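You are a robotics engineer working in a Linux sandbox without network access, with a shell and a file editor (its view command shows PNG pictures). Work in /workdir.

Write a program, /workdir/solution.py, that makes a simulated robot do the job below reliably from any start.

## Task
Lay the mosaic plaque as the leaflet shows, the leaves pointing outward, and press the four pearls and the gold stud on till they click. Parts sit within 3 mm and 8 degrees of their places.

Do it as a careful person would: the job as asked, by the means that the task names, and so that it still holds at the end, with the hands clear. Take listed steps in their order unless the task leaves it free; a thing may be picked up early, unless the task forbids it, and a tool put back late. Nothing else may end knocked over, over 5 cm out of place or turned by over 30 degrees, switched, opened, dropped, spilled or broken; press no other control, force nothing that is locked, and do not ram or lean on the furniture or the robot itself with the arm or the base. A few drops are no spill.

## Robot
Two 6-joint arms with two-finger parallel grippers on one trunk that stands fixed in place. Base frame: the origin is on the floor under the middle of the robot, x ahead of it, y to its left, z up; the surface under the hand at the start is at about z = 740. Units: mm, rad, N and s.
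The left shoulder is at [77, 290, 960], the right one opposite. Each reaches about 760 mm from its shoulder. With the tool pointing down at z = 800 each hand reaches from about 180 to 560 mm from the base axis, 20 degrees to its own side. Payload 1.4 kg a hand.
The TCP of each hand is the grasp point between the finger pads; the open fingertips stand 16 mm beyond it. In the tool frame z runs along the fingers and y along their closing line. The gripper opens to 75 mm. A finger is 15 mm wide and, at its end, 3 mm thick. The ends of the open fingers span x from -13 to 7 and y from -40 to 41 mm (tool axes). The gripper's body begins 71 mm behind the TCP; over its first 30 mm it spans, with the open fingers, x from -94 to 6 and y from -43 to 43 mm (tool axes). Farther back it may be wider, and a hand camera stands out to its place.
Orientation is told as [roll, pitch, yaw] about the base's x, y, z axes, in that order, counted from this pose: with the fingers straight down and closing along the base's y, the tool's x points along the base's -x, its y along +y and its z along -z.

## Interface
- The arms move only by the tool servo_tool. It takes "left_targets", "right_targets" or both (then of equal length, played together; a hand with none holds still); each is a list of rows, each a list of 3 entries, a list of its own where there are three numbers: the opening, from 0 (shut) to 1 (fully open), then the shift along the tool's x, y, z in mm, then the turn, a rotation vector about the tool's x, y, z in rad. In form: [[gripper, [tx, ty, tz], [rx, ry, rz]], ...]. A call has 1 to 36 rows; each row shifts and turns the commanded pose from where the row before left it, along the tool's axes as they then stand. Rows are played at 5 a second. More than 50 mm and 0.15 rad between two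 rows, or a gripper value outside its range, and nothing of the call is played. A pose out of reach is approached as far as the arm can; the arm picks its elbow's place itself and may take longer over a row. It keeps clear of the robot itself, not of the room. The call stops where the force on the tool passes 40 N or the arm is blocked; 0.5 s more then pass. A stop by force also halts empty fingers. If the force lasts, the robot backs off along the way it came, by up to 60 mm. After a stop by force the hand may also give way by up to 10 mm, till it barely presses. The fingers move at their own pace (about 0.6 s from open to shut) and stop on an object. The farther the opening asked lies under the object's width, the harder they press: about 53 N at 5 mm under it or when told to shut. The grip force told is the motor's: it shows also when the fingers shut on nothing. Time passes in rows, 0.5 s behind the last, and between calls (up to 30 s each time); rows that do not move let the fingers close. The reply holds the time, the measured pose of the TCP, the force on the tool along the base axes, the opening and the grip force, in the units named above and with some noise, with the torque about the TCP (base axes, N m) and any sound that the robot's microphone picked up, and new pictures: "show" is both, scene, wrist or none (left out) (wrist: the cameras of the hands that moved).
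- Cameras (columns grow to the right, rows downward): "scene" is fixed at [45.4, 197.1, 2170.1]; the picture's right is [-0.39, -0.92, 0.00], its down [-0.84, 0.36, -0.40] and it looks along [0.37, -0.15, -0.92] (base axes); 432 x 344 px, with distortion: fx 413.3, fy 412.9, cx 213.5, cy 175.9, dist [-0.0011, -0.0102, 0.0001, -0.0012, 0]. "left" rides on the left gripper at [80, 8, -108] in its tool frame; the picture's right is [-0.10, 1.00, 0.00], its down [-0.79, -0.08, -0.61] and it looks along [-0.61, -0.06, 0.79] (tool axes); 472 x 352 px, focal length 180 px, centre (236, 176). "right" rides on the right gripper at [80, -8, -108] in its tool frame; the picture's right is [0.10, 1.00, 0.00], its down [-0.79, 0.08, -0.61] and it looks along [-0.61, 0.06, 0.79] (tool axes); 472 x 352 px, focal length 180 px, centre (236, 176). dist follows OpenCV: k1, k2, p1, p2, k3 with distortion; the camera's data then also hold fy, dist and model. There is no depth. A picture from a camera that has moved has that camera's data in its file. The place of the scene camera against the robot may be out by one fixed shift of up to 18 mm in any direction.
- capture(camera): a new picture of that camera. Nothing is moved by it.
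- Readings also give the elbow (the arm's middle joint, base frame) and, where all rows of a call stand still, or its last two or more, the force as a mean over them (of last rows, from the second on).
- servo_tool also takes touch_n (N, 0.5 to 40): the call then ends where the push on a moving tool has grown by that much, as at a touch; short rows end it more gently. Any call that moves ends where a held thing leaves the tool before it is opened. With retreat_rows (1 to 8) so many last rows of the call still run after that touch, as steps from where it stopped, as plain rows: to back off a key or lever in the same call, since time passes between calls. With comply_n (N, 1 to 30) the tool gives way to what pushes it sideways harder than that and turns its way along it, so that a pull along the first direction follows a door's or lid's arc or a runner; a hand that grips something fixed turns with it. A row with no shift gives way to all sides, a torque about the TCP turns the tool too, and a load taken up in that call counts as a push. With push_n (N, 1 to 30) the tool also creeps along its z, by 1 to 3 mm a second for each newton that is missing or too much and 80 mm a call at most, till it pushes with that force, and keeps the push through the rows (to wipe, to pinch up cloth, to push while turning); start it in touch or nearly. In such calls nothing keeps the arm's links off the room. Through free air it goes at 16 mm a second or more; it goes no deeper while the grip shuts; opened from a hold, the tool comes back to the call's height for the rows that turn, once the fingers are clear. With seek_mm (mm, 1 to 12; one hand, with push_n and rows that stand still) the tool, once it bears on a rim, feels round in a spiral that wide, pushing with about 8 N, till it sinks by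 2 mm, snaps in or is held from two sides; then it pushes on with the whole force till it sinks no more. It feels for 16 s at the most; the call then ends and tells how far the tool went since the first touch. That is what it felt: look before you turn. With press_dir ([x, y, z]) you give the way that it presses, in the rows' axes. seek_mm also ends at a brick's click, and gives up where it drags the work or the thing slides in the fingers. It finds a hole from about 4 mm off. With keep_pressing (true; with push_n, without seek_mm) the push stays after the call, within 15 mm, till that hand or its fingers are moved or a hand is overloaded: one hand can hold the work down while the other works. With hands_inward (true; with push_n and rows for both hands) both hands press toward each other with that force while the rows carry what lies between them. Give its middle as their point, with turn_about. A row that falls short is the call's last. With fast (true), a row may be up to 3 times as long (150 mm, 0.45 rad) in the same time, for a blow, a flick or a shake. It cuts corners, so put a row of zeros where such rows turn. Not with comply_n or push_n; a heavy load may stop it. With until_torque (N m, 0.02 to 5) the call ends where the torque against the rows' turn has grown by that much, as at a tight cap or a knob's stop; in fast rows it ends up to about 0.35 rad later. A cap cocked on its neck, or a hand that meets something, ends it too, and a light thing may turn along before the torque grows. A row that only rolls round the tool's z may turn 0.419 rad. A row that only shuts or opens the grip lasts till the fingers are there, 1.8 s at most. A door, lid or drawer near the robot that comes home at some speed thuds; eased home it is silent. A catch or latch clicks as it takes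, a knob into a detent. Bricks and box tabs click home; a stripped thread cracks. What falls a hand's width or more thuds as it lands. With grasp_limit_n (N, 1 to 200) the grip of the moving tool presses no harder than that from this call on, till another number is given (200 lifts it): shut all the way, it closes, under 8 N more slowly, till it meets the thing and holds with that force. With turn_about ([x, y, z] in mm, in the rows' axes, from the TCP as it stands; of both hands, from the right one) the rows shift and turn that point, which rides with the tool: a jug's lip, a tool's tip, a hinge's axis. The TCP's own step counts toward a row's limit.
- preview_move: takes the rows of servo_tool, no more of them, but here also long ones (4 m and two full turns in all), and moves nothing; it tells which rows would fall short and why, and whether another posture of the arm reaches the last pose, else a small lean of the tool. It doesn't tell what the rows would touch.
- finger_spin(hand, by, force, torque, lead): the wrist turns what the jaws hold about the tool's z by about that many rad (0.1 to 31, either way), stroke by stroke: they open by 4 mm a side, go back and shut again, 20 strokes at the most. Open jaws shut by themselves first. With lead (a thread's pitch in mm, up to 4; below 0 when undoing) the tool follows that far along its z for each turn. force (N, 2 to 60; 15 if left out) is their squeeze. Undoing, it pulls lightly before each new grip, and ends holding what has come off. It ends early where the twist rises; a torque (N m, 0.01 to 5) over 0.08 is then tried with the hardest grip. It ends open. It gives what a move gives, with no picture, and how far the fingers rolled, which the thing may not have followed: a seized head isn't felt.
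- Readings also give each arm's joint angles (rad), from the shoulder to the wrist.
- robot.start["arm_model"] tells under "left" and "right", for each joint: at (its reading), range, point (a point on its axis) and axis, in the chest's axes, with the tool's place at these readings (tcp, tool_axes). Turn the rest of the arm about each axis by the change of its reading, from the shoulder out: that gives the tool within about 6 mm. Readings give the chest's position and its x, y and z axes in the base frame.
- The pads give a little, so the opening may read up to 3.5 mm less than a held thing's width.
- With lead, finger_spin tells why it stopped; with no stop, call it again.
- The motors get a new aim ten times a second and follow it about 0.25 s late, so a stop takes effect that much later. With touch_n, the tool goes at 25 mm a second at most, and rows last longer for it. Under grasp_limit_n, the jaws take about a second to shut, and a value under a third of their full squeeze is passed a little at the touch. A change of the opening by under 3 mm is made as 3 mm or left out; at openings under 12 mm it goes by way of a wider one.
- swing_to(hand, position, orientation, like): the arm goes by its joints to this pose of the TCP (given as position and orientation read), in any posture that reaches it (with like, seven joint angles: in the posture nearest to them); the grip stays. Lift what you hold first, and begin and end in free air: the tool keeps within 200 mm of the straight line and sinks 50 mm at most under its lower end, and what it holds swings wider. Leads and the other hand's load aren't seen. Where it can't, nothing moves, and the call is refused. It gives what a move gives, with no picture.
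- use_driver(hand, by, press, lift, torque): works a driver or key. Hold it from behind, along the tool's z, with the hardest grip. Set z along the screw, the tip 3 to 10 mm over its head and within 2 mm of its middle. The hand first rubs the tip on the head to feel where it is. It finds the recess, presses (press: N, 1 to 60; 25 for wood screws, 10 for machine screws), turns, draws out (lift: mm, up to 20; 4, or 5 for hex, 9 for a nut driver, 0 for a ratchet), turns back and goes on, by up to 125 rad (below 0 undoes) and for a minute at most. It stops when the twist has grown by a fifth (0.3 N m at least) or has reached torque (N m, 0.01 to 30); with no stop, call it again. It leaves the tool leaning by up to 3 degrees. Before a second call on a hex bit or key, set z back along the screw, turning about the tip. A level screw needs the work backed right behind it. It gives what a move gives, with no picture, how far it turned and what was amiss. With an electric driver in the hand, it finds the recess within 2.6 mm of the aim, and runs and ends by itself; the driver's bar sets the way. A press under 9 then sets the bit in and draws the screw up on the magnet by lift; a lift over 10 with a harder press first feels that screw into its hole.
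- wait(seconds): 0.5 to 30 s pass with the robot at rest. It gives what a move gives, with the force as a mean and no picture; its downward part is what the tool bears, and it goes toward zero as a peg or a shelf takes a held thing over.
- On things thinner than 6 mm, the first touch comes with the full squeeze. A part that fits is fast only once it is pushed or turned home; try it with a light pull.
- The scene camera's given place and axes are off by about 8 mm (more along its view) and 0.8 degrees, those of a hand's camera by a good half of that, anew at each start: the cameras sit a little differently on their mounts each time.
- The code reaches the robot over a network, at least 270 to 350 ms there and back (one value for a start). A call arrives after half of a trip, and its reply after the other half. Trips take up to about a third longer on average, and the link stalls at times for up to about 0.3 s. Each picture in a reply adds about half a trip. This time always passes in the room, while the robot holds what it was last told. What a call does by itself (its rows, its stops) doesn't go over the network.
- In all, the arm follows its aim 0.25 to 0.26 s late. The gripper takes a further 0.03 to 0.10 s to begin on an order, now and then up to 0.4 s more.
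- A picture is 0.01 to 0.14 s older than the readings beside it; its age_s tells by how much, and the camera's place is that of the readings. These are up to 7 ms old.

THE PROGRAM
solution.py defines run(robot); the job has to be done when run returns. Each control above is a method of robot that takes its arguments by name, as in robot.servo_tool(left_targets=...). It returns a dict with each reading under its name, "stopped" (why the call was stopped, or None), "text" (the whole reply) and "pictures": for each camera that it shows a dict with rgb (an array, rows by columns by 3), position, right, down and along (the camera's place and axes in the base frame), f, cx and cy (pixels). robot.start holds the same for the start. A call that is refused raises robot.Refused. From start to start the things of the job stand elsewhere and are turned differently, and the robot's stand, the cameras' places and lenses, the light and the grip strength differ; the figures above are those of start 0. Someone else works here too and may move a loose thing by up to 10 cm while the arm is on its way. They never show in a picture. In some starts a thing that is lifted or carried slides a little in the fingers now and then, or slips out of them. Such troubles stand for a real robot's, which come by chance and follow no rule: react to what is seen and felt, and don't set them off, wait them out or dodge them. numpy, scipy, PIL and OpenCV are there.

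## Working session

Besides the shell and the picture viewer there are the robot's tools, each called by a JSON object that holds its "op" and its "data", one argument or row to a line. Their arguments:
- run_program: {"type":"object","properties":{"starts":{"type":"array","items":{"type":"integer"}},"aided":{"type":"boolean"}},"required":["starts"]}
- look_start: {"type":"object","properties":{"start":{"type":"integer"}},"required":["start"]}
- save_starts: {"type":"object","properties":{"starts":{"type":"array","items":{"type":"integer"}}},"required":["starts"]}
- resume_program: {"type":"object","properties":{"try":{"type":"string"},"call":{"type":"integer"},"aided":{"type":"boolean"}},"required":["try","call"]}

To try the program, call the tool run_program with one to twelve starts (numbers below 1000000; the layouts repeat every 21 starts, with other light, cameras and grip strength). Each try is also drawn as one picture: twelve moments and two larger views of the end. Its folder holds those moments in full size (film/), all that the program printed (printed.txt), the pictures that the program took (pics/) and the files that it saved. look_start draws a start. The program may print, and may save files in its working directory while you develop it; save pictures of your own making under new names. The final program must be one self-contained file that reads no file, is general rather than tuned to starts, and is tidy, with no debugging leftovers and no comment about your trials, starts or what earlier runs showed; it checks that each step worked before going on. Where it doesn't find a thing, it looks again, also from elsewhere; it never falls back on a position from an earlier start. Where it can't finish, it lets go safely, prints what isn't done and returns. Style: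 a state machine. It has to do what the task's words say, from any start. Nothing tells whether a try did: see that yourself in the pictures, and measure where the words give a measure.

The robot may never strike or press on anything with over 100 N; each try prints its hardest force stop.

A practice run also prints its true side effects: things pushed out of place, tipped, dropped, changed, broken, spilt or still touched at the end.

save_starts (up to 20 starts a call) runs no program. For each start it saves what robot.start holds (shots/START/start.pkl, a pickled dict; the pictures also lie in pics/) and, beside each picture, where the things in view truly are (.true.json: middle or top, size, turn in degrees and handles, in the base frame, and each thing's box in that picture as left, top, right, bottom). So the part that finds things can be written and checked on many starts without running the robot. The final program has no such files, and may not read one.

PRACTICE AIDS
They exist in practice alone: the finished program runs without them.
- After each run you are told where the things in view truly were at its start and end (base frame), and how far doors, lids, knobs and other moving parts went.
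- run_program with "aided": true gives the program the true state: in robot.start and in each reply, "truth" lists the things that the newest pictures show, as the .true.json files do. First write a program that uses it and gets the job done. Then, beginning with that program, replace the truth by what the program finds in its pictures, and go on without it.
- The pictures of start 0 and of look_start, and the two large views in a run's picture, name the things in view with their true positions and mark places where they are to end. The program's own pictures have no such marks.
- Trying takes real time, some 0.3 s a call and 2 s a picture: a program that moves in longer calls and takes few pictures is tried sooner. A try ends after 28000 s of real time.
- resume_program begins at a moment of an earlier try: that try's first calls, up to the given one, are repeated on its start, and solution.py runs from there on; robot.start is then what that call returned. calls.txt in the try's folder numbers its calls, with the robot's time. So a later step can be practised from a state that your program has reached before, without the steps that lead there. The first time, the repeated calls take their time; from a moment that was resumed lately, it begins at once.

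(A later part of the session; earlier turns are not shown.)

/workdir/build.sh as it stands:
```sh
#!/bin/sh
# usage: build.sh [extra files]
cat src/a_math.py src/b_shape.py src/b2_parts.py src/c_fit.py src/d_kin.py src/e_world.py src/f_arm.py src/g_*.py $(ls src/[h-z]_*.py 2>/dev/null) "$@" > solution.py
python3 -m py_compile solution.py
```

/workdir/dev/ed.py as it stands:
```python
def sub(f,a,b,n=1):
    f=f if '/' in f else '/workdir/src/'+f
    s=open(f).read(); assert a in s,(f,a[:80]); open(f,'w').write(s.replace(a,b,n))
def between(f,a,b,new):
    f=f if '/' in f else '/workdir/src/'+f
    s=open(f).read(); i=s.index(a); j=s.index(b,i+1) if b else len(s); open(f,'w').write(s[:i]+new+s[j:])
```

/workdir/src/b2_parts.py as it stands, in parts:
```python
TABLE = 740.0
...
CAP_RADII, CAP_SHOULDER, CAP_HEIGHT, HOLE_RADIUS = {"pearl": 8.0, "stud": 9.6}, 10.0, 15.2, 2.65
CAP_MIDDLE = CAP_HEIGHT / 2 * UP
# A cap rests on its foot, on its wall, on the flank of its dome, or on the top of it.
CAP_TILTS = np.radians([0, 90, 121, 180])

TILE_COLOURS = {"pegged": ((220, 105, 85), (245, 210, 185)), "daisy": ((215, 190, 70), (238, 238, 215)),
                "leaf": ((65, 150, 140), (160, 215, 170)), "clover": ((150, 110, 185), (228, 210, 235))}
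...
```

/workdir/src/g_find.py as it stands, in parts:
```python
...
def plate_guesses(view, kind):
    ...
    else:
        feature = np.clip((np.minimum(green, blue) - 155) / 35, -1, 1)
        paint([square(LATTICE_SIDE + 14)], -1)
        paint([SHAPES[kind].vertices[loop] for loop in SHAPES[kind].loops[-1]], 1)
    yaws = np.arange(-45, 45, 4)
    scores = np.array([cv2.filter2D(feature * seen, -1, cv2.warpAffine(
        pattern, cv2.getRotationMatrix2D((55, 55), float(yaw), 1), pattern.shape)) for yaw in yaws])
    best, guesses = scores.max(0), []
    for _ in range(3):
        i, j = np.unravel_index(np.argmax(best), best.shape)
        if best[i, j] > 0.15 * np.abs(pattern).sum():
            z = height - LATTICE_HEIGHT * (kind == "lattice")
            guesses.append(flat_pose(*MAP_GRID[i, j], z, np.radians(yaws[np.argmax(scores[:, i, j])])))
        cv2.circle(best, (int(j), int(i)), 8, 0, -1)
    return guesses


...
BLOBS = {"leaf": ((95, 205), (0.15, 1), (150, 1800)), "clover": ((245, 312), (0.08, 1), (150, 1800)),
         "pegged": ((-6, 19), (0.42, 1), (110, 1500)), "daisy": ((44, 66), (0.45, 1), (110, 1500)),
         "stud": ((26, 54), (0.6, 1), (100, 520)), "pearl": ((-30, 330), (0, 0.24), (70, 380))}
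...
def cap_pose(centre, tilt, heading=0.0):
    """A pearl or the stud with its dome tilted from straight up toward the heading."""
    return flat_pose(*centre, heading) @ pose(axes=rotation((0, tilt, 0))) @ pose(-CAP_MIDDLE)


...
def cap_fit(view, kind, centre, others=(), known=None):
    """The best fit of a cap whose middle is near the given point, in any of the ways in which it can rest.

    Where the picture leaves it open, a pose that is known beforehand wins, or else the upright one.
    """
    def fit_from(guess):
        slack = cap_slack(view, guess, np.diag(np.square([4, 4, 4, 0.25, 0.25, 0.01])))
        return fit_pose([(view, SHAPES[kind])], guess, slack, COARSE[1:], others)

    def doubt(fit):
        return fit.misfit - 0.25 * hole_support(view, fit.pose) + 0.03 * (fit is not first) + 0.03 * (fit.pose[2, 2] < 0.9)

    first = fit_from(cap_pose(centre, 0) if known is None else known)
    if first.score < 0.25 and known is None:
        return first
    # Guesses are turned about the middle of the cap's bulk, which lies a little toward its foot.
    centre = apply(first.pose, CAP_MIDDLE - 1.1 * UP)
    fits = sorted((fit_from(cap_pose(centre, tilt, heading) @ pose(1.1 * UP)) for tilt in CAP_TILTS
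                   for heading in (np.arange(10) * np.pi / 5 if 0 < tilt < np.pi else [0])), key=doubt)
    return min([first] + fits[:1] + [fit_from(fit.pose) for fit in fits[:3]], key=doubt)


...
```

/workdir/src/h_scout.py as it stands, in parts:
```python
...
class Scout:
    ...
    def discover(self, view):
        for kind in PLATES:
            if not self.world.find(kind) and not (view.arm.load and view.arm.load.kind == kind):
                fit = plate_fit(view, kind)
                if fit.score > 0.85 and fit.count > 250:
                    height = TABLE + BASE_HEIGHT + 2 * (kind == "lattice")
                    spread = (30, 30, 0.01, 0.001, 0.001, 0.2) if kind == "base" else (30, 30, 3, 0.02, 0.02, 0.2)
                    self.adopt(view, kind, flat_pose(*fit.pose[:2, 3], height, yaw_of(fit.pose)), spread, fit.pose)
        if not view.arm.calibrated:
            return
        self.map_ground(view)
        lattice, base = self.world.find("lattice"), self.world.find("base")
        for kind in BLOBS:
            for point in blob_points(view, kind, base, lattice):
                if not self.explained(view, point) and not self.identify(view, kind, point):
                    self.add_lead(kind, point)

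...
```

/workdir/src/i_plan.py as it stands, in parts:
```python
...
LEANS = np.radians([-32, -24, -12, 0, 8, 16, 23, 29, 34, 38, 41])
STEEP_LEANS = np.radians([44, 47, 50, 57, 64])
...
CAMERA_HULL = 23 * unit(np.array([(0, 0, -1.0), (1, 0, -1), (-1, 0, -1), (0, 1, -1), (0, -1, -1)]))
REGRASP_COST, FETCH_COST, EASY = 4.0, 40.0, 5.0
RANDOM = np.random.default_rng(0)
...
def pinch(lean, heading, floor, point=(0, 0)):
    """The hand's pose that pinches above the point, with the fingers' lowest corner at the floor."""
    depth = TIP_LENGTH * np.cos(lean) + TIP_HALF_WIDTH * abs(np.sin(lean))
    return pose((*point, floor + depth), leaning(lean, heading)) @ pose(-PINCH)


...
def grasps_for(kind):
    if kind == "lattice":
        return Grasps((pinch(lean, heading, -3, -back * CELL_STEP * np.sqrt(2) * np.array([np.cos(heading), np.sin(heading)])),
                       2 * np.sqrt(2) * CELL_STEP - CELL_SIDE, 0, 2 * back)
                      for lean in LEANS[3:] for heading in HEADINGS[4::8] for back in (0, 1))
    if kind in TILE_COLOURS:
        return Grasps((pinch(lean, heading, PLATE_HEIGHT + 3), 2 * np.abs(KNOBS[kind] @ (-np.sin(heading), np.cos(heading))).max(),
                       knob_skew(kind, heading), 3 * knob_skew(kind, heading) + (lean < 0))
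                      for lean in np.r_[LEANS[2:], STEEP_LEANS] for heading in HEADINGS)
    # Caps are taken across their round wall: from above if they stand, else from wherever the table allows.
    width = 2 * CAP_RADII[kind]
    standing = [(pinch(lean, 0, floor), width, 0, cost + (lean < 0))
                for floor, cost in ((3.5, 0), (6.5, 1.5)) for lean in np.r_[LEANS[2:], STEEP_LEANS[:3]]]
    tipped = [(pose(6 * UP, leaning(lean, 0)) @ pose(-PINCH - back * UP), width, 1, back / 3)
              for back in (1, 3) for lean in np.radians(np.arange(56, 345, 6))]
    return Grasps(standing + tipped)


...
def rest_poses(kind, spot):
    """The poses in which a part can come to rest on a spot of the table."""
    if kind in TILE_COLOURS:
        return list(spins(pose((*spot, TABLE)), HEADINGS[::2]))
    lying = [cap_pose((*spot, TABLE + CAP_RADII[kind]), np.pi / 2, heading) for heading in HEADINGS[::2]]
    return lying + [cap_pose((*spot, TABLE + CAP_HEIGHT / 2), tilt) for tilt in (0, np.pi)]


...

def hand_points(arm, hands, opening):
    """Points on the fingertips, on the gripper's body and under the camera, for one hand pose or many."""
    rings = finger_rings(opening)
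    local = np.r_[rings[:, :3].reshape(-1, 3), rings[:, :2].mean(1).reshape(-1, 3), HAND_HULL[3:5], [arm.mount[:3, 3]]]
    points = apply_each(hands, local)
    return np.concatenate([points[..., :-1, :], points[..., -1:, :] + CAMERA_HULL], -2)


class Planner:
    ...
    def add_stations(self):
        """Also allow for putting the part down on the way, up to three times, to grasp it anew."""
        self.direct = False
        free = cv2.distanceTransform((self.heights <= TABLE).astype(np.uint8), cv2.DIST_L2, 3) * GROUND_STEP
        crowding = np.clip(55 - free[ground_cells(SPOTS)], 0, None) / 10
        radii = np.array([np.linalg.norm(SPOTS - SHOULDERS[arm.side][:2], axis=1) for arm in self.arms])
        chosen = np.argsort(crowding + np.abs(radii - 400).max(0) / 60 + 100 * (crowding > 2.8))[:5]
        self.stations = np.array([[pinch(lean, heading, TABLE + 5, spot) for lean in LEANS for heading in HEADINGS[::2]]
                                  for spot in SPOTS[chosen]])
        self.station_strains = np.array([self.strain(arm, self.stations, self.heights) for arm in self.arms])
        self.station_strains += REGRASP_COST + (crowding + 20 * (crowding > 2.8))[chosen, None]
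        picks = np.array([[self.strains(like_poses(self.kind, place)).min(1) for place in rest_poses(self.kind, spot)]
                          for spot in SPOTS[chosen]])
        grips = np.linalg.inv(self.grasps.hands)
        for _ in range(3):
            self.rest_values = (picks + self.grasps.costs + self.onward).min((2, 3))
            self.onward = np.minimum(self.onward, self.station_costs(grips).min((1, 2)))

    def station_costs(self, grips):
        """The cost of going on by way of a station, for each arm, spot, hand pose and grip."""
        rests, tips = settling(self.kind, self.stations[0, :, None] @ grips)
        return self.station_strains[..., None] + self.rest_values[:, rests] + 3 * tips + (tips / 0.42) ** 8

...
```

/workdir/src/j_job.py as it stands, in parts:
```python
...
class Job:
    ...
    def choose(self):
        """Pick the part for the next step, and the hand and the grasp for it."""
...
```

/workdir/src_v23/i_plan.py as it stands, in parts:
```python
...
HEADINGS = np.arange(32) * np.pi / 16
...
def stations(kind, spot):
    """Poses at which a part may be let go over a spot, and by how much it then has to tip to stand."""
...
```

```bash
cd /workdir/dev; cat > p1.py <<'E'
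from ed import *
sub('g_find.py','first.score < 0.25 and','first.score < 0.45 and')
P='i_plan.py'
sub(P,'''    # Caps are taken across their round wall: from above if they stand, else from wherever the table allows.
''','''    # Caps are taken across their round wall, but not so that the camera looks straight down on a glaring foot.
''')
sub(P,'for lean in np.r_[LEANS[2:], STEEP_LEANS[:3]]]','for lean in np.r_[LEANS[3:], STEEP_LEANS[:3]]]')
sub(P,'(pinch(lean, 0, floor), width, 0, cost + (lean < 0))','(pinch(lean, 0, floor), width, 0, cost)')
sub(P,'np.radians(np.arange(56, 345, 6))','np.radians(np.r_[56:135:6, 182:345:6])')
between(P,'    lying = [cap_pose','def hand_points','''    return [cap_pose((*spot, TABLE + (CAP_RADII[kind] if 0 < tilt < np.pi else CAP_HEIGHT / 2)), tilt, heading)
            for tilt in CAP_TILTS for heading in (HEADINGS[::2] if 0 < tilt < np.pi else [0])]


def settling(kind, places):
    """For parts let go in these poses: which of the rest poses each takes, and how near it comes to toppling (1 if it does)."""
    tilts = np.arccos(np.clip(places[..., 2, 2], -1, 1))
    if kind in TILE_COLOURS:
        yaws = np.arctan2(places[..., 1, 0] - places[..., 0, 1], places[..., 0, 0] + places[..., 1, 1])
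        return np.round(yaws / HEADINGS[2]).astype(int) % 16, tilts / 0.55
    headings = np.round(np.arctan2(places[..., 1, 2], places[..., 0, 2]) / HEADINGS[2]).astype(int) % 16
    rests = np.choose(np.searchsorted(CAP_BRINKS, tilts), (0, 1 + headings, 17 + headings, 33))
    return rests, np.interp(tilts, np.sort(np.r_[CAP_TILTS, CAP_BRINKS]), (0, 1, 0, 1, 0, 1, 0))


''')
sub('b2_parts.py','''or on the top of it.
CAP_TILTS = np.radians([0, 90, 121, 180])
''','''or on the top of it; it topples at the brinks between.
CAP_TILTS, CAP_BRINKS = np.radians([0, 90, 121, 180]), np.radians([48, 103, 135])
''')
sub(P,'''        rests, tips = settling(self.kind, self.stations[0, :, None] @ grips)
        return self.station_strains[..., None] + self.rest_values[:, rests] + 3 * tips + (tips / 0.42) ** 8''','''        rests, risks = settling(self.kind, self.stations[0, :, None] @ grips)
        return self.station_strains[..., None] + self.rest_values[:, rests] + 1.6 * risks + 12 * risks ** 6''')
sub(P,'for _ in range(3):\n            self.rest_values','for _ in range(4):\n            self.rest_values')
sub(P,'on the way, up to three times, to grasp','on the way, once or more, to grasp')
sub(P,'HAND_HULL[3:5], [arm.mount','BODY_HULL, [arm.mount')
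sub(P,'REGRASP_COST, FETCH_COST, EASY = 4.0, 40.0, 5.0','BODY_HULL = np.array([(-110, y, -58) for y in (-45, -15, 15, 45)])\nREGRASP_COST, FETCH_COST, EASY = 4.0, 45.0, 5.0')
sub('h_scout.py','''        for kind in BLOBS:
            for point''','''        laid = [seat.kind for seat in self.laid]
        for kind in (kind for kind in BLOBS if laid.count(kind) < (1 if kind in ("pegged", "stud") else 4)):
            for point''')
sub('/workdir/dev/t67.py',"57*tip","100*tip")
E
python3 p1.py; python3 t67.py;  python3 t46.py | cut -c1-110 | sed -n '1p;4p;17p'
```

```text
22 225 [662. -32. 749.] [-0.1  -0.92 -0.37]
  pick 30.9 right lean 41 head 92 room 0.18 low 737.2 0.6s station 13.3 [300.   0.] lean 12 rest 12 tip 19
  pick 9.0 right lean 32 head 67 room 0.37 low 744.2 0.6s station 7.5 [ 300. -100.] lean 32 rest 0 tip 54
  pick 1.2 left lean 16 head -56 room 0.33 low 743.5 0.0s seat 1.1
28 225 [ 689. -116.  751.] [-0.83 -0.56  0.  ]
  pick 12.0 right lean 45 head 45 room 0.32 low 742.3 0.6s station 6.8 [ 350. -150.] lean 24 rest 0 tip 46
  pick 1.6 right lean 8 head 22 room 0.45 low 743.5 0.0s seat 1.5
33 181 [663. -40. 750.] [-0.    0.02  1.  ]
  pick 26.6 right lean 50 head -0 room 0.10 low 747.0 0.6s station 16.6 [300. -50.] lean 32 rest 6 tip 62
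  pick 9.0 left lean 32 head -67 room 0.37 low 744.2 0.6s station 7.6 [300. 100.] lean 32 rest 0 tip 54
  pick 1.1 left lean 8 head -56 room 0.32 low 743.5 0.0s seat 1.1
0 la:20 pe:1 pe:2 da:(26° 1-3 i0),1,(21° 5-15 i0),1 le:11,2,8,10 cl:1,1,(20° 7-17 i0),(21° 3-11 i0) st: 1s
3 la:20 pe:1 pe:3 da:2,1,3,2 le:2,(25° 6-13 i0),5,9 cl:3,(16° 2-8 i0),1,2 st: 1s
16 la:20 pe:1 pe:2 da:1,(18° 5-13 i0),2,(22° 4-12 i0) le:2,2,2,11 cl:1,1,2,2 st: 1s
```

```bash
cd /workdir; ./build.sh dev/hooks.py; python3 -c "import ast;ast.parse(open('solution.py').read())"; python3 -m pyflakes solution.py 2>/dev/null | head
```

```text
(no output)
```

{"op": "run_program", "data": {
  "starts": [24,25,27,29,31,32,34,36,38,40,43,54]
}}

```text
start 24: the program ran to its end; ended at 1638 s after 341 calls; force stops 0; side effects: none; picture: runs/025_start24/film.png
truly, at the start (base frame, mm): plaque base middle [444.0, 200.0, 755.0], turned -87.0 degrees; mosaic lattice middle [545.0, 440.0, 762.0], turned -90.0 degrees; daisy tile middle [477.0, -67.0, 756.0], turned 7.0 degrees; daisy tile middle [293.0, -147.0, 748.0], turned 170.0 degrees; daisy tile middle [536.0, -221.0, 756.0], turned -9.0 degrees; daisy tile middle [564.0, 33.0, 756.0], turned -103.0 degrees; leaf tile middle [411.0, -1.0, 756.0], turned -178.0 degrees; leaf tile middle [651.0, -210.0, 754.0], turned -133.0 degrees; leaf tile middle [543.0, -133.0, 756.0], turned -85.0 degrees; leaf tile middle [609.0, -67.0, 756.0], turned -95.0 degrees; clover tile middle [261.0, 30.0, 748.0], turned 101.0 degrees; clover tile middle [366.0, -224.0, 754.0], turned -165.0 degrees; clover tile middle [477.0, -1.0, 756.0], turned -84.0 degrees; clover tile middle [543.0, -67.0, 756.0], turned 180.0 degrees; pegged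 tile middle [477.0, -133.0, 760.0], turned -91.0 degrees; corner pearl middle [406.0, 502.0, 755.0], turned 121.0 degrees
truly, at the end (base frame, mm): plaque base middle [444.0, 200.0, 755.0], turned -87.0 degrees; mosaic lattice middle [444.0, 200.0, 760.0], turned -177.0 degrees; daisy tile middle [475.0, 172.0, 766.0], turned 3.0 degrees; daisy tile middle [413.0, 228.0, 766.0], turned -87.0 degrees; daisy tile middle [416.0, 168.0, 766.0], turned 93.0 degrees; daisy tile middle [472.0, 231.0, 766.0], turned -87.0 degrees; leaf tile middle [503.0, 203.0, 766.0], turned -87.0 degrees; leaf tile middle [447.0, 140.0, 766.0], turned -177.0 degrees; leaf tile middle [385.0, 196.0, 766.0], turned 93.0 degrees; leaf tile middle [441.0, 259.0, 766.0], turned 3.0 degrees; clover tile middle [500.0, 262.0, 766.0], turned 3.0 degrees; clover tile middle [382.0, 256.0, 766.0], turned -87.0 degrees; clover tile middle [507.0, 144.0, 766.0], turned -87.0 degrees; clover tile middle [388.0, 137.0, 766.0], turned -177.0 degrees; pegged tile middle [443.0, 199.0, 770.0], turned -87.0 degrees; corner pearl middle [522.0, 286.0, 771.0], turned 90.0 degrees
solution.py:1134: RuntimeWarning: divide by zero encountered in scalar divide
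  return np.clip((0.9 - brightness(1.2).min() / np.percentile(brightness(5.5), 25)) / 0.25, -0.3, 1)
solution.py:1134: RuntimeWarning: invalid value encountered in scalar divide
  return np.clip((0.9 - brightness(1.2).min() / np.percentile(brightness(5.5), 25)) / 0.25, -0.3, 1)
grasp: the grasp missed the leaf
grasp: the fingers do not get down beside the stud
grasp: the fingers do not get down beside the stud
grasp: the fingers do not get down beside the stud
approach: the right arm stopped: out of reach
grasp: the fingers do not get down beside the stud
grasp: the fingers do not get down beside the stud
grasp: the fingers do not get down beside the stud
grasp: the stud has gone out of sight
The plaque is laid.
calls 341 views 240 cpu 122

start 25: the program ran to its end; ended at 1160 s after 241 calls; force stops 0; side effects: none; picture: runs/025_start25/film.png
truly, at the start (base frame, mm): plaque base middle [502.0, 73.0, 755.0], turned -90.0 degrees; mosaic lattice middle [597.0, 346.0, 762.0], turned -88.0 degrees; daisy tile middle [527.0, -167.0, 756.0], turned 7.0 degrees; daisy tile middle [461.0, -233.0, 756.0], turned 0.0 degrees; daisy tile middle [680.0, -311.0, 756.0], turned -16.0 degrees; daisy tile middle [598.0, -73.0, 756.0], turned -97.0 degrees; leaf tile middle [284.0, -197.0, 748.0], turned 149.0 degrees; leaf tile middle [576.0, -324.0, 756.0], turned 116.0 degrees; leaf tile middle [593.0, -233.0, 756.0], turned -85.0 degrees; leaf tile middle [659.0, -167.0, 756.0], turned -95.0 degrees; clover tile middle [427.0, -143.0, 756.0], turned -30.0 degrees; clover tile middle [461.0, -299.0, 756.0], turned -179.0 degrees; clover tile middle [684.0, -77.0, 756.0], turned -50.0 degrees; clover tile middle [593.0, -167.0, 756.0],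 turned 180.0 degrees; pegged tile middle [527.0, -233.0, 760.0], turned -91.0 degrees; corner pearl middle [457.0, 418.0, 755.0], turned -178.0 degrees
truly, at the end (base frame, mm): plaque base middle [502.0, 73.0, 755.0], turned -90.0 degrees; mosaic lattice middle [501.0, 73.0, 760.0], turned -180.0 degrees; daisy tile middle [472.0, 43.0, 766.0], turned 0.0 degrees; daisy tile middle [472.0, 103.0, 766.0], turned 0.0 degrees; daisy tile middle [532.0, 103.0, 766.0], turned 0.0 degrees; daisy tile middle [532.0, 43.0, 766.0], turned -90.0 degrees; leaf tile middle [561.0, 73.0, 766.0], turned -90.0 degrees; leaf tile middle [502.0, 14.0, 766.0], turned 180.0 degrees; leaf tile middle [502.0, 132.0, 766.0], turned 0.0 degrees; leaf tile middle [442.0, 73.0, 766.0], turned 90.0 degrees; clover tile middle [442.0, 14.0, 766.0], turned 0.0 degrees; clover tile middle [561.0, 14.0, 766.0], turned -90.0 degrees; clover tile middle [561.0, 132.0, 766.0], turned 0.0 degrees; clover tile middle [442.0, 132.0, 766.0], turned -180.0 degrees; pegged tile middle [501.0, 74.0, 770.0], turned -90.0 degrees; corner pearl middle [420.0, -9.0, 771.0], turned 127.0 degrees
solution.py:1134: RuntimeWarning: invalid value encountered in scalar divide
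  return np.clip((0.9 - brightness(1.2).min() / np.percentile(brightness(5.5), 25)) / 0.25, -0.3, 1)
solution.py:1134: RuntimeWarning: divide by zero encountered in scalar divide
  return np.clip((0.9 - brightness(1.2).min() / np.percentile(brightness(5.5), 25)) / 0.25, -0.3, 1)
insert: the right arm does not reach [470. 100. 795.]
The plaque is laid.
calls 241 views 180 cpu 86

start 27: the program ran to its end; ended at 1776 s after 352 calls; force stops 0; side effects: none; picture: runs/025_start27/film.png
truly, at the start (base frame, mm): plaque base middle [472.0, 179.0, 755.0], turned -84.0 degrees; mosaic lattice middle [545.0, 440.0, 762.0], turned -90.0 degrees; daisy tile middle [477.0, -67.0, 756.0], turned 7.0 degrees; daisy tile middle [338.0, -173.0, 748.0], turned -154.0 degrees; daisy tile middle [543.0, -199.0, 756.0], turned 8.0 degrees; daisy tile middle [543.0, -1.0, 756.0], turned -7.0 degrees; leaf tile middle [244.0, 13.0, 748.0], turned 176.0 degrees; leaf tile middle [477.0, -199.0, 756.0], turned -92.0 degrees; leaf tile middle [628.0, -175.0, 756.0], turned 21.0 degrees; leaf tile middle [609.0, -67.0, 756.0], turned -95.0 degrees; clover tile middle [411.0, -67.0, 756.0], turned -84.0 degrees; clover tile middle [411.0, -199.0, 756.0], turned -179.0 degrees; clover tile middle [477.0, -1.0, 756.0], turned -84.0 degrees; clover tile middle [543.0, -67.0, 756.0], turned 180.0 degrees; pegged tile middle [477.0, -133.0, 760.0], turned -91.0 degrees; corner pearl middle [431.0, 519.0, 755.0], turned 102.0 degrees
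truly, at the end (base frame, mm): plaque base middle [472.0, 179.0, 755.0], turned -84.0 degrees; mosaic lattice middle [473.0, 178.0, 760.0], turned -174.0 degrees; daisy tile middle [505.0, 152.0, 766.0], turned 6.0 degrees; daisy tile middle [440.0, 205.0, 766.0], turned -84.0 degrees; daisy tile middle [446.0, 146.0, 766.0], turned 6.0 degrees; daisy tile middle [499.0, 211.0, 766.0], turned 6.0 degrees; leaf tile middle [466.0, 238.0, 766.0], turned 6.0 degrees; leaf tile middle [531.0, 185.0, 766.0], turned -84.0 degrees; leaf tile middle [478.0, 120.0, 766.0], turned -174.0 degrees; leaf tile middle [413.0, 173.0, 766.0], turned 96.0 degrees; clover tile middle [525.0, 244.0, 766.0], turned -84.0 degrees; clover tile middle [408.0, 232.0, 766.0], turned -174.0 degrees; clover tile middle [537.0, 126.0, 766.0], turned -84.0 degrees; clover tile middle [419.0, 114.0, 766.0], turned -174.0 degrees; pegged tile middle [473.0, 179.0, 770.0], turned -84.0 degrees; corner pearl middle [399.0, 89.0, 771.0], turned 44.0 degrees
solution.py:1134: RuntimeWarning: divide by zero encountered in scalar divide
  return np.clip((0.9 - brightness(1.2).min() / np.percentile(brightness(5.5), 25)) / 0.25, -0.3, 1)
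solution.py:1134: RuntimeWarning: invalid value encountered in scalar divide
  return np.clip((0.9 - brightness(1.2).min() / np.percentile(brightness(5.5), 25)) / 0.25, -0.3, 1)
grasp: the fingers do not get down beside the pearl
The plaque is laid.
calls 352 views 290 cpu 134

start 29: the program ran to its end; ended at 1658 s after 329 calls; force stops 0; side effects: none; picture: runs/025_start29/film.png
truly, at the start (base frame, mm): plaque base middle [451.0, 148.0, 755.0], turned -8.0 degrees; mosaic lattice middle [545.0, 390.0, 762.0], turned -90.0 degrees; daisy tile middle [477.0, -117.0, 756.0], turned 7.0 degrees; daisy tile middle [338.0, -244.0, 748.0], turned -25.0 degrees; daisy tile middle [543.0, -249.0, 756.0], turned 8.0 degrees; daisy tile middle [543.0, -51.0, 756.0], turned -7.0 degrees; leaf tile middle [244.0, -68.0, 748.0], turned 65.0 degrees; leaf tile middle [477.0, -249.0, 756.0], turned -92.0 degrees; leaf tile middle [543.0, -183.0, 756.0], turned -85.0 degrees; leaf tile middle [609.0, -117.0, 756.0], turned -95.0 degrees; clover tile middle [406.0, -81.0, 756.0], turned -180.0 degrees; clover tile middle [411.0, -249.0, 756.0], turned -179.0 degrees; clover tile middle [427.0, -11.0, 755.0], turned 167.0 degrees; clover tile middle [543.0, -117.0, 756.0], turned 180.0 degrees; pegged tile middle [634.0, -254.0, 760.0], turned 62.0 degrees; corner pearl middle [429.0, 467.0, 755.0], turned 46.0 degrees
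truly, at the end (base frame, mm): plaque base middle [451.0, 148.0, 755.0], turned -7.0 degrees; mosaic lattice middle [452.0, 148.0, 760.0], turned 173.0 degrees; daisy tile middle [477.0, 115.0, 766.0], turned -7.0 degrees; daisy tile middle [484.0, 174.0, 766.0], turned -7.0 degrees; daisy tile middle [418.0, 123.0, 766.0], turned 83.0 degrees; daisy tile middle [425.0, 182.0, 766.0], turned -7.0 degrees; leaf tile middle [443.0, 89.0, 766.0], turned 173.0 degrees; leaf tile middle [510.0, 140.0, 766.0], turned -97.0 degrees; leaf tile middle [392.0, 156.0, 766.0], turned 83.0 degrees; leaf tile middle [459.0, 207.0, 766.0], turned -7.0 degrees; clover tile middle [518.0, 199.0, 766.0], turned 173.0 degrees; clover tile middle [400.0, 215.0, 766.0], turned 173.0 degrees; clover tile middle [502.0, 82.0, 766.0], turned 173.0 degrees; clover tile middle [384.0, 97.0, 766.0], turned 173.0 degrees; pegged tile middle [452.0, 148.0, 770.0], turned 83.0 degrees; corner pearl middle [543.0, 219.0, 771.0], turned 5.0 degrees
solution.py:1134: RuntimeWarning: invalid value encountered in scalar divide
  return np.clip((0.9 - brightness(1.2).min() / np.percentile(brightness(5.5), 25)) / 0.25, -0.3, 1)
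solution.py:1134: RuntimeWarning: divide by zero encountered in scalar divide
  return np.clip((0.9 - brightness(1.2).min() / np.percentile(brightness(5.5), 25)) / 0.25, -0.3, 1)
grasp: the fingers do not get down beside the pearl
approach: the pearl is not where it was
approach: the pearl is not where it was
carry: the right arm stopped: out of reach
carry: the right arm stopped: out of reach
insert: the right arm does not reach [465. 189. 787.]
insert: the leaf does not go in
insert: the leaf does not go in
The plaque is laid.
calls 329 views 234 cpu 156

start 31: the program ran to its end; ended at 1142 s after 226 calls; force stops 0; side effects: none; picture: runs/025_start31/film.png
truly, at the start (base frame, mm): plaque base middle [461.0, 122.0, 755.0], turned -81.0 degrees; mosaic lattice middle [548.0, 383.0, 762.0], turned -93.0 degrees; daisy tile middle [477.0, -117.0, 756.0], turned 7.0 degrees; daisy tile middle [411.0, -183.0, 756.0], turned 0.0 degrees; daisy tile middle [595.0, -266.0, 756.0], turned -116.0 degrees; daisy tile middle [573.0, -41.0, 756.0], turned 102.0 degrees; leaf tile middle [411.0, -51.0, 756.0], turned -178.0 degrees; leaf tile middle [445.0, -275.0, 756.0], turned 101.0 degrees; leaf tile middle [543.0, -183.0, 756.0], turned -85.0 degrees; leaf tile middle [652.0, -98.0, 754.0], turned -94.0 degrees; clover tile middle [288.0, -105.0, 748.0], turned 93.0 degrees; clover tile middle [357.0, -273.0, 748.0], turned 46.0 degrees; clover tile middle [477.0, -51.0, 756.0], turned -84.0 degrees; clover tile middle [543.0, -117.0, 756.0], turned 180.0 degrees; pegged tile middle [477.0, -183.0, 760.0], turned -91.0 degrees; corner pearl middle [400.0, 465.0, 755.0], turned 145.0 degrees
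truly, at the end (base frame, mm): plaque base middle [461.0, 122.0, 755.0], turned -81.0 degrees; mosaic lattice middle [461.0, 122.0, 760.0], turned -171.0 degrees; daisy tile middle [486.0, 155.0, 766.0], turned 9.0 degrees; daisy tile middle [436.0, 88.0, 766.0], turned 9.0 degrees; daisy tile middle [495.0, 97.0, 766.0], turned -81.0 degrees; daisy tile middle [427.0, 147.0, 766.0], turned 99.0 degrees; leaf tile middle [520.0, 130.0, 766.0], turned -81.0 degrees; leaf tile middle [402.0, 113.0, 766.0], turned 99.0 degrees; leaf tile middle [452.0, 180.0, 766.0], turned 9.0 degrees; leaf tile middle [470.0, 63.0, 766.0], turned -171.0 degrees; clover tile middle [511.0, 189.0, 766.0], turned 99.0 degrees; clover tile middle [394.0, 171.0, 766.0], turned 9.0 degrees; clover tile middle [411.0, 54.0, 766.0], turned -81.0 degrees; clover tile middle [529.0, 71.0, 766.0], turned -171.0 degrees; pegged tile middle [462.0, 122.0, 770.0], turned -81.0 degrees; corner pearl middle [554.0, 53.0, 771.0], turned 92.0 degrees
solution.py:1134: RuntimeWarning: divide by zero encountered in scalar divide
  return np.clip((0.9 - brightness(1.2).min() / np.percentile(brightness(5.5), 25)) / 0.25, -0.3, 1)
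The plaque is laid.
calls 226 views 167 cpu 79

start 32: the program ran to its end; ended at 1171 s after 241 calls; force stops 0; side effects: none; picture: runs/025_start32/film.png
truly, at the start (base frame, mm): plaque base middle [457.0, 35.0, 755.0], turned 102.0 degrees; mosaic lattice middle [595.0, 290.0, 762.0], turned -90.0 degrees; daisy tile middle [527.0, -217.0, 756.0], turned 7.0 degrees; daisy tile middle [461.0, -283.0, 756.0], turned 0.0 degrees; daisy tile middle [641.0, -372.0, 756.0], turned -49.0 degrees; daisy tile middle [593.0, -151.0, 756.0], turned -7.0 degrees; leaf tile middle [456.0, -200.0, 756.0], turned -94.0 degrees; leaf tile middle [549.0, -351.0, 756.0], turned 95.0 degrees; leaf tile middle [593.0, -283.0, 756.0], turned -85.0 degrees; leaf tile middle [668.0, -208.0, 756.0], turned 38.0 degrees; clover tile middle [333.0, -140.0, 748.0], turned -26.0 degrees; clover tile middle [448.0, -361.0, 756.0], turned 176.0 degrees; clover tile middle [527.0, -151.0, 756.0], turned -84.0 degrees; clover tile middle [593.0, -217.0, 756.0], turned 180.0 degrees; pegged tile middle [527.0, -283.0, 760.0], turned -91.0 degrees; corner pearl middle [458.0, 368.0, 755.0], turned 180.0 degrees
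truly, at the end (base frame, mm): plaque base middle [457.0, 35.0, 755.0], turned 102.0 degrees; mosaic lattice middle [456.0, 35.0, 760.0], turned -78.0 degrees; daisy tile middle [492.0, 12.0, 766.0], turned 12.0 degrees; daisy tile middle [434.0, 0.0, 766.0], turned 12.0 degrees; daisy tile middle [421.0, 58.0, 766.0], turned 12.0 degrees; daisy tile middle [480.0, 70.0, 766.0], turned 12.0 degrees; leaf tile middle [444.0, 93.0, 766.0], turned 12.0 degrees; leaf tile middle [469.0, -23.0, 766.0], turned -168.0 degrees; leaf tile middle [515.0, 47.0, 766.0], turned -78.0 degrees; leaf tile middle [398.0, 22.0, 766.0], turned 102.0 degrees; clover tile middle [502.0, 105.0, 766.0], turned 12.0 degrees; clover tile middle [410.0, -36.0, 766.0], turned -78.0 degrees; clover tile middle [526.0, -11.0, 766.0], turned -78.0 degrees; clover tile middle [386.0, 80.0, 766.0], turned -168.0 degrees; pegged tile middle [456.0, 34.0, 770.0], turned -78.0 degrees; corner pearl middle [393.0, -62.0, 771.0], turned 139.0 degrees
solution.py:1134: RuntimeWarning: invalid value encountered in scalar divide
  return np.clip((0.9 - brightness(1.2).min() / np.percentile(brightness(5.5), 25)) / 0.25, -0.3, 1)
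solution.py:1134: RuntimeWarning: divide by zero encountered in scalar divide
  return np.clip((0.9 - brightness(1.2).min() / np.percentile(brightness(5.5), 25)) / 0.25, -0.3, 1)
The plaque is laid.
calls 241 views 179 cpu 88

start 34: the program ran to its end; ended at 1121 s after 224 calls; force stops 0; side effects: none; picture: runs/025_start34/film.png
truly, at the start (base frame, mm): plaque base middle [434.0, 136.0, 755.0], turned 72.0 degrees; mosaic lattice middle [534.0, 396.0, 762.0], turned -92.0 degrees; daisy tile middle [471.0, -276.0, 756.0], turned 17.0 degrees; daisy tile middle [336.0, -165.0, 748.0], turned 83.0 degrees; daisy tile middle [543.0, -249.0, 756.0], turned 8.0 degrees; daisy tile middle [543.0, -51.0, 756.0], turned -7.0 degrees; leaf tile middle [319.0, -82.0, 748.0], turned -154.0 degrees; leaf tile middle [657.0, -237.0, 753.0], turned -72.0 degrees; leaf tile middle [543.0, -183.0, 756.0], turned -85.0 degrees; leaf tile middle [609.0, -117.0, 756.0], turned -95.0 degrees; clover tile middle [411.0, -117.0, 756.0], turned -84.0 degrees; clover tile middle [383.0, -258.0, 756.0], turned -94.0 degrees; clover tile middle [477.0, -51.0, 756.0], turned -84.0 degrees; clover tile middle [543.0, -117.0, 756.0], turned 180.0 degrees; pegged tile middle [477.0, -183.0, 760.0], turned -91.0 degrees; corner pearl middle [400.0, 479.0, 755.0], turned 178.0 degrees
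truly, at the end (base frame, mm): plaque base middle [434.0, 136.0, 755.0], turned 72.0 degrees; mosaic lattice middle [434.0, 137.0, 760.0], turned 162.0 degrees; daisy tile middle [453.0, 99.0, 766.0], turned 72.0 degrees; daisy tile middle [415.0, 174.0, 766.0], turned 162.0 degrees; daisy tile middle [397.0, 118.0, 766.0], turned 72.0 degrees; daisy tile middle [472.0, 156.0, 766.0], turned -18.0 degrees; leaf tile middle [491.0, 118.0, 766.0], turned -108.0 degrees; leaf tile middle [416.0, 80.0, 766.0], turned 162.0 degrees; leaf tile middle [453.0, 193.0, 766.0], turned -18.0 degrees; leaf tile middle [378.0, 155.0, 766.0], turned 72.0 degrees; clover tile middle [472.0, 62.0, 766.0], turned -108.0 degrees; clover tile middle [359.0, 99.0, 766.0], turned -108.0 degrees; clover tile middle [509.0, 175.0, 766.0], turned -18.0 degrees; clover tile middle [397.0, 212.0, 766.0], turned 162.0 degrees; pegged tile middle [434.0, 137.0, 770.0], turned -18.0 degrees; corner pearl middle [538.0, 189.0, 771.0], turned 137.0 degrees
solution.py:1134: RuntimeWarning: divide by zero encountered in scalar divide
  return np.clip((0.9 - brightness(1.2).min() / np.percentile(brightness(5.5), 25)) / 0.25, -0.3, 1)
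solution.py:1134: RuntimeWarning: invalid value encountered in scalar divide
  return np.clip((0.9 - brightness(1.2).min() / np.percentile(brightness(5.5), 25)) / 0.25, -0.3, 1)
The plaque is laid.
calls 224 views 166 cpu 79

start 36: the program ran to its end; ended at 1300 s after 264 calls; force stops 0; side effects: none; picture: runs/025_start36/film.png
truly, at the start (base frame, mm): plaque base middle [483.0, -9.0, 755.0], turned -4.0 degrees; mosaic lattice middle [544.0, 242.0, 762.0], turned -90.0 degrees; daisy tile middle [477.0, -264.0, 756.0], turned 3.0 degrees; daisy tile middle [407.0, -326.0, 756.0], turned -4.0 degrees; daisy tile middle [493.0, -415.0, 756.0], turned 133.0 degrees; daisy tile middle [575.0, -173.0, 756.0], turned 138.0 degrees; leaf tile middle [268.0, -244.0, 748.0], turned 72.0 degrees; leaf tile middle [605.0, -406.0, 756.0], turned -97.0 degrees; leaf tile middle [538.0, -335.0, 756.0], turned -89.0 degrees; leaf tile middle [630.0, -273.0, 756.0], turned -101.0 degrees; clover tile middle [411.0, -260.0, 756.0], turned -88.0 degrees; clover tile middle [337.0, -423.0, 748.0], turned -48.0 degrees; clover tile middle [481.0, -198.0, 756.0], turned -87.0 degrees; clover tile middle [543.0, -269.0, 756.0], turned 176.0 degrees; pegged tile middle [472.0, -330.0, 760.0], turned -95.0 degrees; corner pearl middle [407.0, 319.0, 755.0], turned -180.0 degrees
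truly, at the end (base frame, mm): plaque base middle [483.0, -9.0, 755.0], turned -4.0 degrees; mosaic lattice middle [483.0, -10.0, 760.0], turned -94.0 degrees; daisy tile middle [451.0, -37.0, 766.0], turned -4.0 degrees; daisy tile middle [515.0, 18.0, 766.0], turned -4.0 degrees; daisy tile middle [511.0, -41.0, 766.0], turned 176.0 degrees; daisy tile middle [455.0, 23.0, 766.0], turned 176.0 degrees; leaf tile middle [478.0, -69.0, 766.0], turned 176.0 degrees; leaf tile middle [542.0, -13.0, 766.0], turned -94.0 degrees; leaf tile middle [487.0, 50.0, 766.0], turned -4.0 degrees; leaf tile middle [423.0, -5.0, 766.0], turned 86.0 degrees; clover tile middle [419.0, -65.0, 766.0], turned -94.0 degrees; clover tile middle [546.0, 46.0, 766.0], turned 86.0 degrees; clover tile middle [538.0, -73.0, 766.0], turned -94.0 degrees; clover tile middle [427.0, 54.0, 766.0], turned 176.0 degrees; pegged tile middle [483.0, -10.0, 770.0], turned -94.0 degrees; corner pearl middle [559.0, -97.0, 771.0], turned 96.0 degrees
solution.py:1134: RuntimeWarning: invalid value encountered in scalar divide
  return np.clip((0.9 - brightness(1.2).min() / np.percentile(brightness(5.5), 25)) / 0.25, -0.3, 1)
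solution.py:1134: RuntimeWarning: divide by zero encountered in scalar divide
  return np.clip((0.9 - brightness(1.2).min() / np.percentile(brightness(5.5), 25)) / 0.25, -0.3, 1)
press: the pearl did not click on
grasp: the grasp missed the leaf
The plaque is laid.
calls 264 views 189 cpu 94

start 38: the program ran to its end; ended at 1094 s after 217 calls; force stops 0; side effects: none; picture: runs/025_start38/film.png
truly, at the start (base frame, mm): plaque base middle [411.0, -14.0, 755.0], turned 15.0 degrees; mosaic lattice middle [601.0, 249.0, 762.0], turned -87.0 degrees; daisy tile middle [527.0, -267.0, 756.0], turned 7.0 degrees; daisy tile middle [404.0, -299.0, 752.0], turned -12.0 degrees; daisy tile middle [593.0, -399.0, 756.0], turned 8.0 degrees; daisy tile middle [605.0, -178.0, 756.0], turned -89.0 degrees; leaf tile middle [447.0, -208.0, 756.0], turned 17.0 degrees; leaf tile middle [527.0, -399.0, 756.0], turned -92.0 degrees; leaf tile middle [675.0, -424.0, 756.0], turned 69.0 degrees; leaf tile middle [659.0, -267.0, 756.0], turned -95.0 degrees; clover tile middle [309.0, -211.0, 748.0], turned 119.0 degrees; clover tile middle [428.0, -401.0, 756.0], turned 78.0 degrees; clover tile middle [527.0, -201.0, 756.0], turned -84.0 degrees; clover tile middle [593.0, -267.0, 756.0], turned 180.0 degrees; pegged tile middle [527.0, -333.0, 760.0], turned -91.0 degrees; corner pearl middle [460.0, 320.0, 755.0], turned -177.0 degrees
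truly, at the end (base frame, mm): plaque base middle [411.0, -14.0, 755.0], turned 15.0 degrees; mosaic lattice middle [411.0, -13.0, 760.0], turned -75.0 degrees; daisy tile middle [390.0, -50.0, 766.0], turned 15.0 degrees; daisy tile middle [375.0, 7.0, 766.0], turned 15.0 degrees; daisy tile middle [448.0, -34.0, 766.0], turned 15.0 degrees; daisy tile middle [432.0, 23.0, 766.0], turned -75.0 degrees; leaf tile middle [354.0, -29.0, 766.0], turned 105.0 degrees; leaf tile middle [468.0, 2.0, 766.0], turned -75.0 degrees; leaf tile middle [427.0, -71.0, 766.0], turned -165.0 degrees; leaf tile middle [395.0, 44.0, 766.0], turned 15.0 degrees; clover tile middle [338.0, 29.0, 766.0], turned -75.0 degrees; clover tile middle [453.0, 59.0, 766.0], turned -165.0 degrees; clover tile middle [484.0, -55.0, 766.0], turned -75.0 degrees; clover tile middle [369.0, -87.0, 766.0], turned -165.0 degrees; pegged tile middle [411.0, -13.0, 770.0], turned -75.0 degrees; corner pearl middle [354.0, -114.0, 771.0], turned 125.0 degrees
solution.py:1134: RuntimeWarning: divide by zero encountered in scalar divide
  return np.clip((0.9 - brightness(1.2).min() / np.percentile(brightness(5.5), 25)) / 0.25, -0.3, 1)
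approach: the daisy is not where it was
insert: the clover does not go in
The plaque is laid.
calls 217 views 160 cpu 84

start 40: the program ran to its end; ended at 1357 s after 274 calls; force stops 0; side effects: none; picture: runs/025_start40/film.png
truly, at the start (base frame, mm): plaque base middle [466.0, 135.0, 755.0], turned 173.0 degrees; mosaic lattice middle [549.0, 382.0, 762.0], turned -91.0 degrees; daisy tile middle [477.0, -117.0, 756.0], turned 7.0 degrees; daisy tile middle [343.0, -185.0, 748.0], turned -22.0 degrees; daisy tile middle [543.0, -249.0, 756.0], turned 8.0 degrees; daisy tile middle [541.0, -37.0, 756.0], turned 86.0 degrees; leaf tile middle [411.0, -51.0, 756.0], turned -178.0 degrees; leaf tile middle [477.0, -249.0, 756.0], turned -92.0 degrees; leaf tile middle [543.0, -183.0, 756.0], turned -85.0 degrees; leaf tile middle [609.0, -117.0, 756.0], turned -95.0 degrees; clover tile middle [252.0, -52.0, 748.0], turned -166.0 degrees; clover tile middle [342.0, -266.0, 748.0], turned 167.0 degrees; clover tile middle [477.0, -51.0, 756.0], turned -84.0 degrees; clover tile middle [543.0, -117.0, 756.0], turned 180.0 degrees; pegged tile middle [649.0, -265.0, 759.0], turned -165.0 degrees; corner pearl middle [413.0, 461.0, 755.0], turned 179.0 degrees
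truly, at the end (base frame, mm): plaque base middle [466.0, 135.0, 755.0], turned 173.0 degrees; mosaic lattice middle [465.0, 136.0, 760.0], turned 173.0 degrees; daisy tile middle [433.0, 109.0, 766.0], turned -7.0 degrees; daisy tile middle [440.0, 168.0, 766.0], turned -7.0 degrees; daisy tile middle [492.0, 102.0, 766.0], turned 83.0 degrees; daisy tile middle [499.0, 161.0, 766.0], turned 83.0 degrees; leaf tile middle [525.0, 128.0, 766.0], turned -97.0 degrees; leaf tile middle [473.0, 194.0, 766.0], turned -7.0 degrees; leaf tile middle [459.0, 76.0, 766.0], turned 173.0 degrees; leaf tile middle [407.0, 142.0, 766.0], turned 83.0 degrees; clover tile middle [413.0, 202.0, 766.0], turned 83.0 degrees; clover tile middle [518.0, 69.0, 766.0], turned 173.0 degrees; clover tile middle [532.0, 187.0, 766.0], turned -97.0 degrees; clover tile middle [400.0, 83.0, 766.0], turned 173.0 degrees; pegged tile middle [465.0, 136.0, 770.0], turned -97.0 degrees; corner pearl middle [538.0, 44.0, 771.0], turned 129.0 degrees
solution.py:1134: RuntimeWarning: invalid value encountered in scalar divide
  return np.clip((0.9 - brightness(1.2).min() / np.percentile(brightness(5.5), 25)) / 0.25, -0.3, 1)
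solution.py:1134: RuntimeWarning: divide by zero encountered in scalar divide
  return np.clip((0.9 - brightness(1.2).min() / np.percentile(brightness(5.5), 25)) / 0.25, -0.3, 1)
approach: the pearl is not where it was
grasp: the leaf has gone out of sight
The plaque is laid.
calls 274 views 195 cpu 99

start 43: the program ran to its end; ended at 1299 s after 272 calls; force stops 0; side effects: none; picture: runs/025_start43/film.png
truly, at the start (base frame, mm): plaque base middle [507.0, 74.0, 755.0], turned -93.0 degrees; mosaic lattice middle [593.0, 345.0, 762.0], turned -83.0 degrees; daisy tile middle [527.0, -167.0, 756.0], turned 7.0 degrees; daisy tile middle [415.0, -307.0, 753.0], turned 145.0 degrees; daisy tile middle [673.0, -270.0, 756.0], turned -114.0 degrees; daisy tile middle [593.0, -101.0, 756.0], turned -7.0 degrees; leaf tile middle [363.0, -144.0, 748.0], turned 61.0 degrees; leaf tile middle [527.0, -299.0, 756.0], turned -92.0 degrees; leaf tile middle [593.0, -233.0, 756.0], turned -85.0 degrees; leaf tile middle [669.0, -126.0, 756.0], turned -109.0 degrees; clover tile middle [461.0, -167.0, 756.0], turned -84.0 degrees; clover tile middle [350.0, -229.0, 748.0], turned 16.0 degrees; clover tile middle [527.0, -101.0, 756.0], turned -84.0 degrees; clover tile middle [593.0, -167.0, 756.0], turned 180.0 degrees; pegged tile middle [527.0, -233.0, 760.0], turned -91.0 degrees; corner pearl middle [447.0, 405.0, 755.0], turned -173.0 degrees
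truly, at the end (base frame, mm): plaque base middle [507.0, 74.0, 755.0], turned -94.0 degrees; mosaic lattice middle [506.0, 73.0, 760.0], turned -93.0 degrees; daisy tile middle [479.0, 105.0, 766.0], turned -4.0 degrees; daisy tile middle [538.0, 102.0, 766.0], turned 86.0 degrees; daisy tile middle [534.0, 42.0, 766.0], turned -93.0 degrees; daisy tile middle [475.0, 46.0, 766.0], turned -4.0 degrees; leaf tile middle [503.0, 15.0, 766.0], turned 177.0 degrees; leaf tile middle [566.0, 70.0, 766.0], turned -94.0 degrees; leaf tile middle [510.0, 133.0, 766.0], turned -4.0 degrees; leaf tile middle [447.0, 77.0, 766.0], turned 86.0 degrees; clover tile middle [450.0, 136.0, 766.0], turned -94.0 degrees; clover tile middle [569.0, 129.0, 766.0], turned 177.0 degrees; clover tile middle [444.0, 18.0, 766.0], turned -94.0 degrees; clover tile middle [562.0, 11.0, 766.0], turned 176.0 degrees; pegged tile middle [507.0, 73.0, 770.0], turned -93.0 degrees; corner pearl middle [593.0, 151.0, 771.0], turned 155.0 degrees
solution.py:1134: RuntimeWarning: invalid value encountered in scalar divide
  return np.clip((0.9 - brightness(1.2).min() / np.percentile(brightness(5.5), 25)) / 0.25, -0.3, 1)
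solution.py:1134: RuntimeWarning: divide by zero encountered in scalar divide
  return np.clip((0.9 - brightness(1.2).min() / np.percentile(brightness(5.5), 25)) / 0.25, -0.3, 1)
insert: the right arm does not reach [557.  14. 791.]
grasp: the fingers do not get down beside the stud
grasp: the fingers do not get down beside the stud
grasp: the fingers do not get down beside the stud
grasp: the fingers do not get down beside the stud
grasp: the fingers do not get down beside the stud
The plaque is laid.
calls 272 views 204 cpu 95

start 54: the program ran to its end; ended at 1211 s after 252 calls; force stops 0; side effects: none; picture: runs/025_start54/film.png
truly, at the start (base frame, mm): plaque base middle [493.0, 79.0, 755.0], turned -79.0 degrees; mosaic lattice middle [595.0, 340.0, 762.0], turned -90.0 degrees; daisy tile middle [527.0, -167.0, 756.0], turned 7.0 degrees; daisy tile middle [461.0, -233.0, 756.0], turned 0.0 degrees; daisy tile middle [593.0, -299.0, 756.0], turned 8.0 degrees; daisy tile middle [593.0, -101.0, 756.0], turned -7.0 degrees; leaf tile middle [461.0, -101.0, 756.0], turned -178.0 degrees; leaf tile middle [527.0, -299.0, 756.0], turned -92.0 degrees; leaf tile middle [593.0, -233.0, 756.0], turned -85.0 degrees; leaf tile middle [659.0, -167.0, 756.0], turned -95.0 degrees; clover tile middle [346.0, -143.0, 748.0], turned -42.0 degrees; clover tile middle [461.0, -299.0, 756.0], turned -179.0 degrees; clover tile middle [527.0, -101.0, 756.0], turned -84.0 degrees; clover tile middle [593.0, -167.0, 756.0], turned 180.0 degrees; pegged tile middle [669.0, -294.0, 760.0], turned -140.0 degrees; corner pearl middle [476.0, 405.0, 755.0], turned 154.0 degrees
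truly, at the end (base frame, mm): plaque base middle [493.0, 79.0, 755.0], turned -79.0 degrees; mosaic lattice middle [493.0, 79.0, 760.0], turned -169.0 degrees; daisy tile middle [469.0, 44.0, 766.0], turned 11.0 degrees; daisy tile middle [516.0, 113.0, 766.0], turned 11.0 degrees; daisy tile middle [458.0, 102.0, 766.0], turned 11.0 degrees; daisy tile middle [528.0, 55.0, 766.0], turned 11.0 degrees; leaf tile middle [435.0, 67.0, 766.0], turned 101.0 degrees; leaf tile middle [551.0, 90.0, 766.0], turned -79.0 degrees; leaf tile middle [482.0, 137.0, 766.0], turned 11.0 degrees; leaf tile middle [504.0, 20.0, 766.0], turned -169.0 degrees; clover tile middle [540.0, 148.0, 766.0], turned 11.0 degrees; clover tile middle [562.0, 31.0, 766.0], turned -79.0 degrees; clover tile middle [446.0, 9.0, 766.0], turned -79.0 degrees; clover tile middle [423.0, 125.0, 766.0], turned -169.0 degrees; pegged tile middle [492.0, 79.0, 770.0], turned -79.0 degrees; corner pearl middle [428.0, -17.0, 771.0], turned 95.0 degrees
solution.py:1134: RuntimeWarning: invalid value encountered in scalar divide
  return np.clip((0.9 - brightness(1.2).min() / np.percentile(brightness(5.5), 25)) / 0.25, -0.3, 1)
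solution.py:1134: RuntimeWarning: divide by zero encountered in scalar divide
  return np.clip((0.9 - brightness(1.2).min() / np.percentile(brightness(5.5), 25)) / 0.25, -0.3, 1)
grasp: the fingers do not get down beside the stud
The plaque is laid.
calls 252 views 190 cpu 93
```

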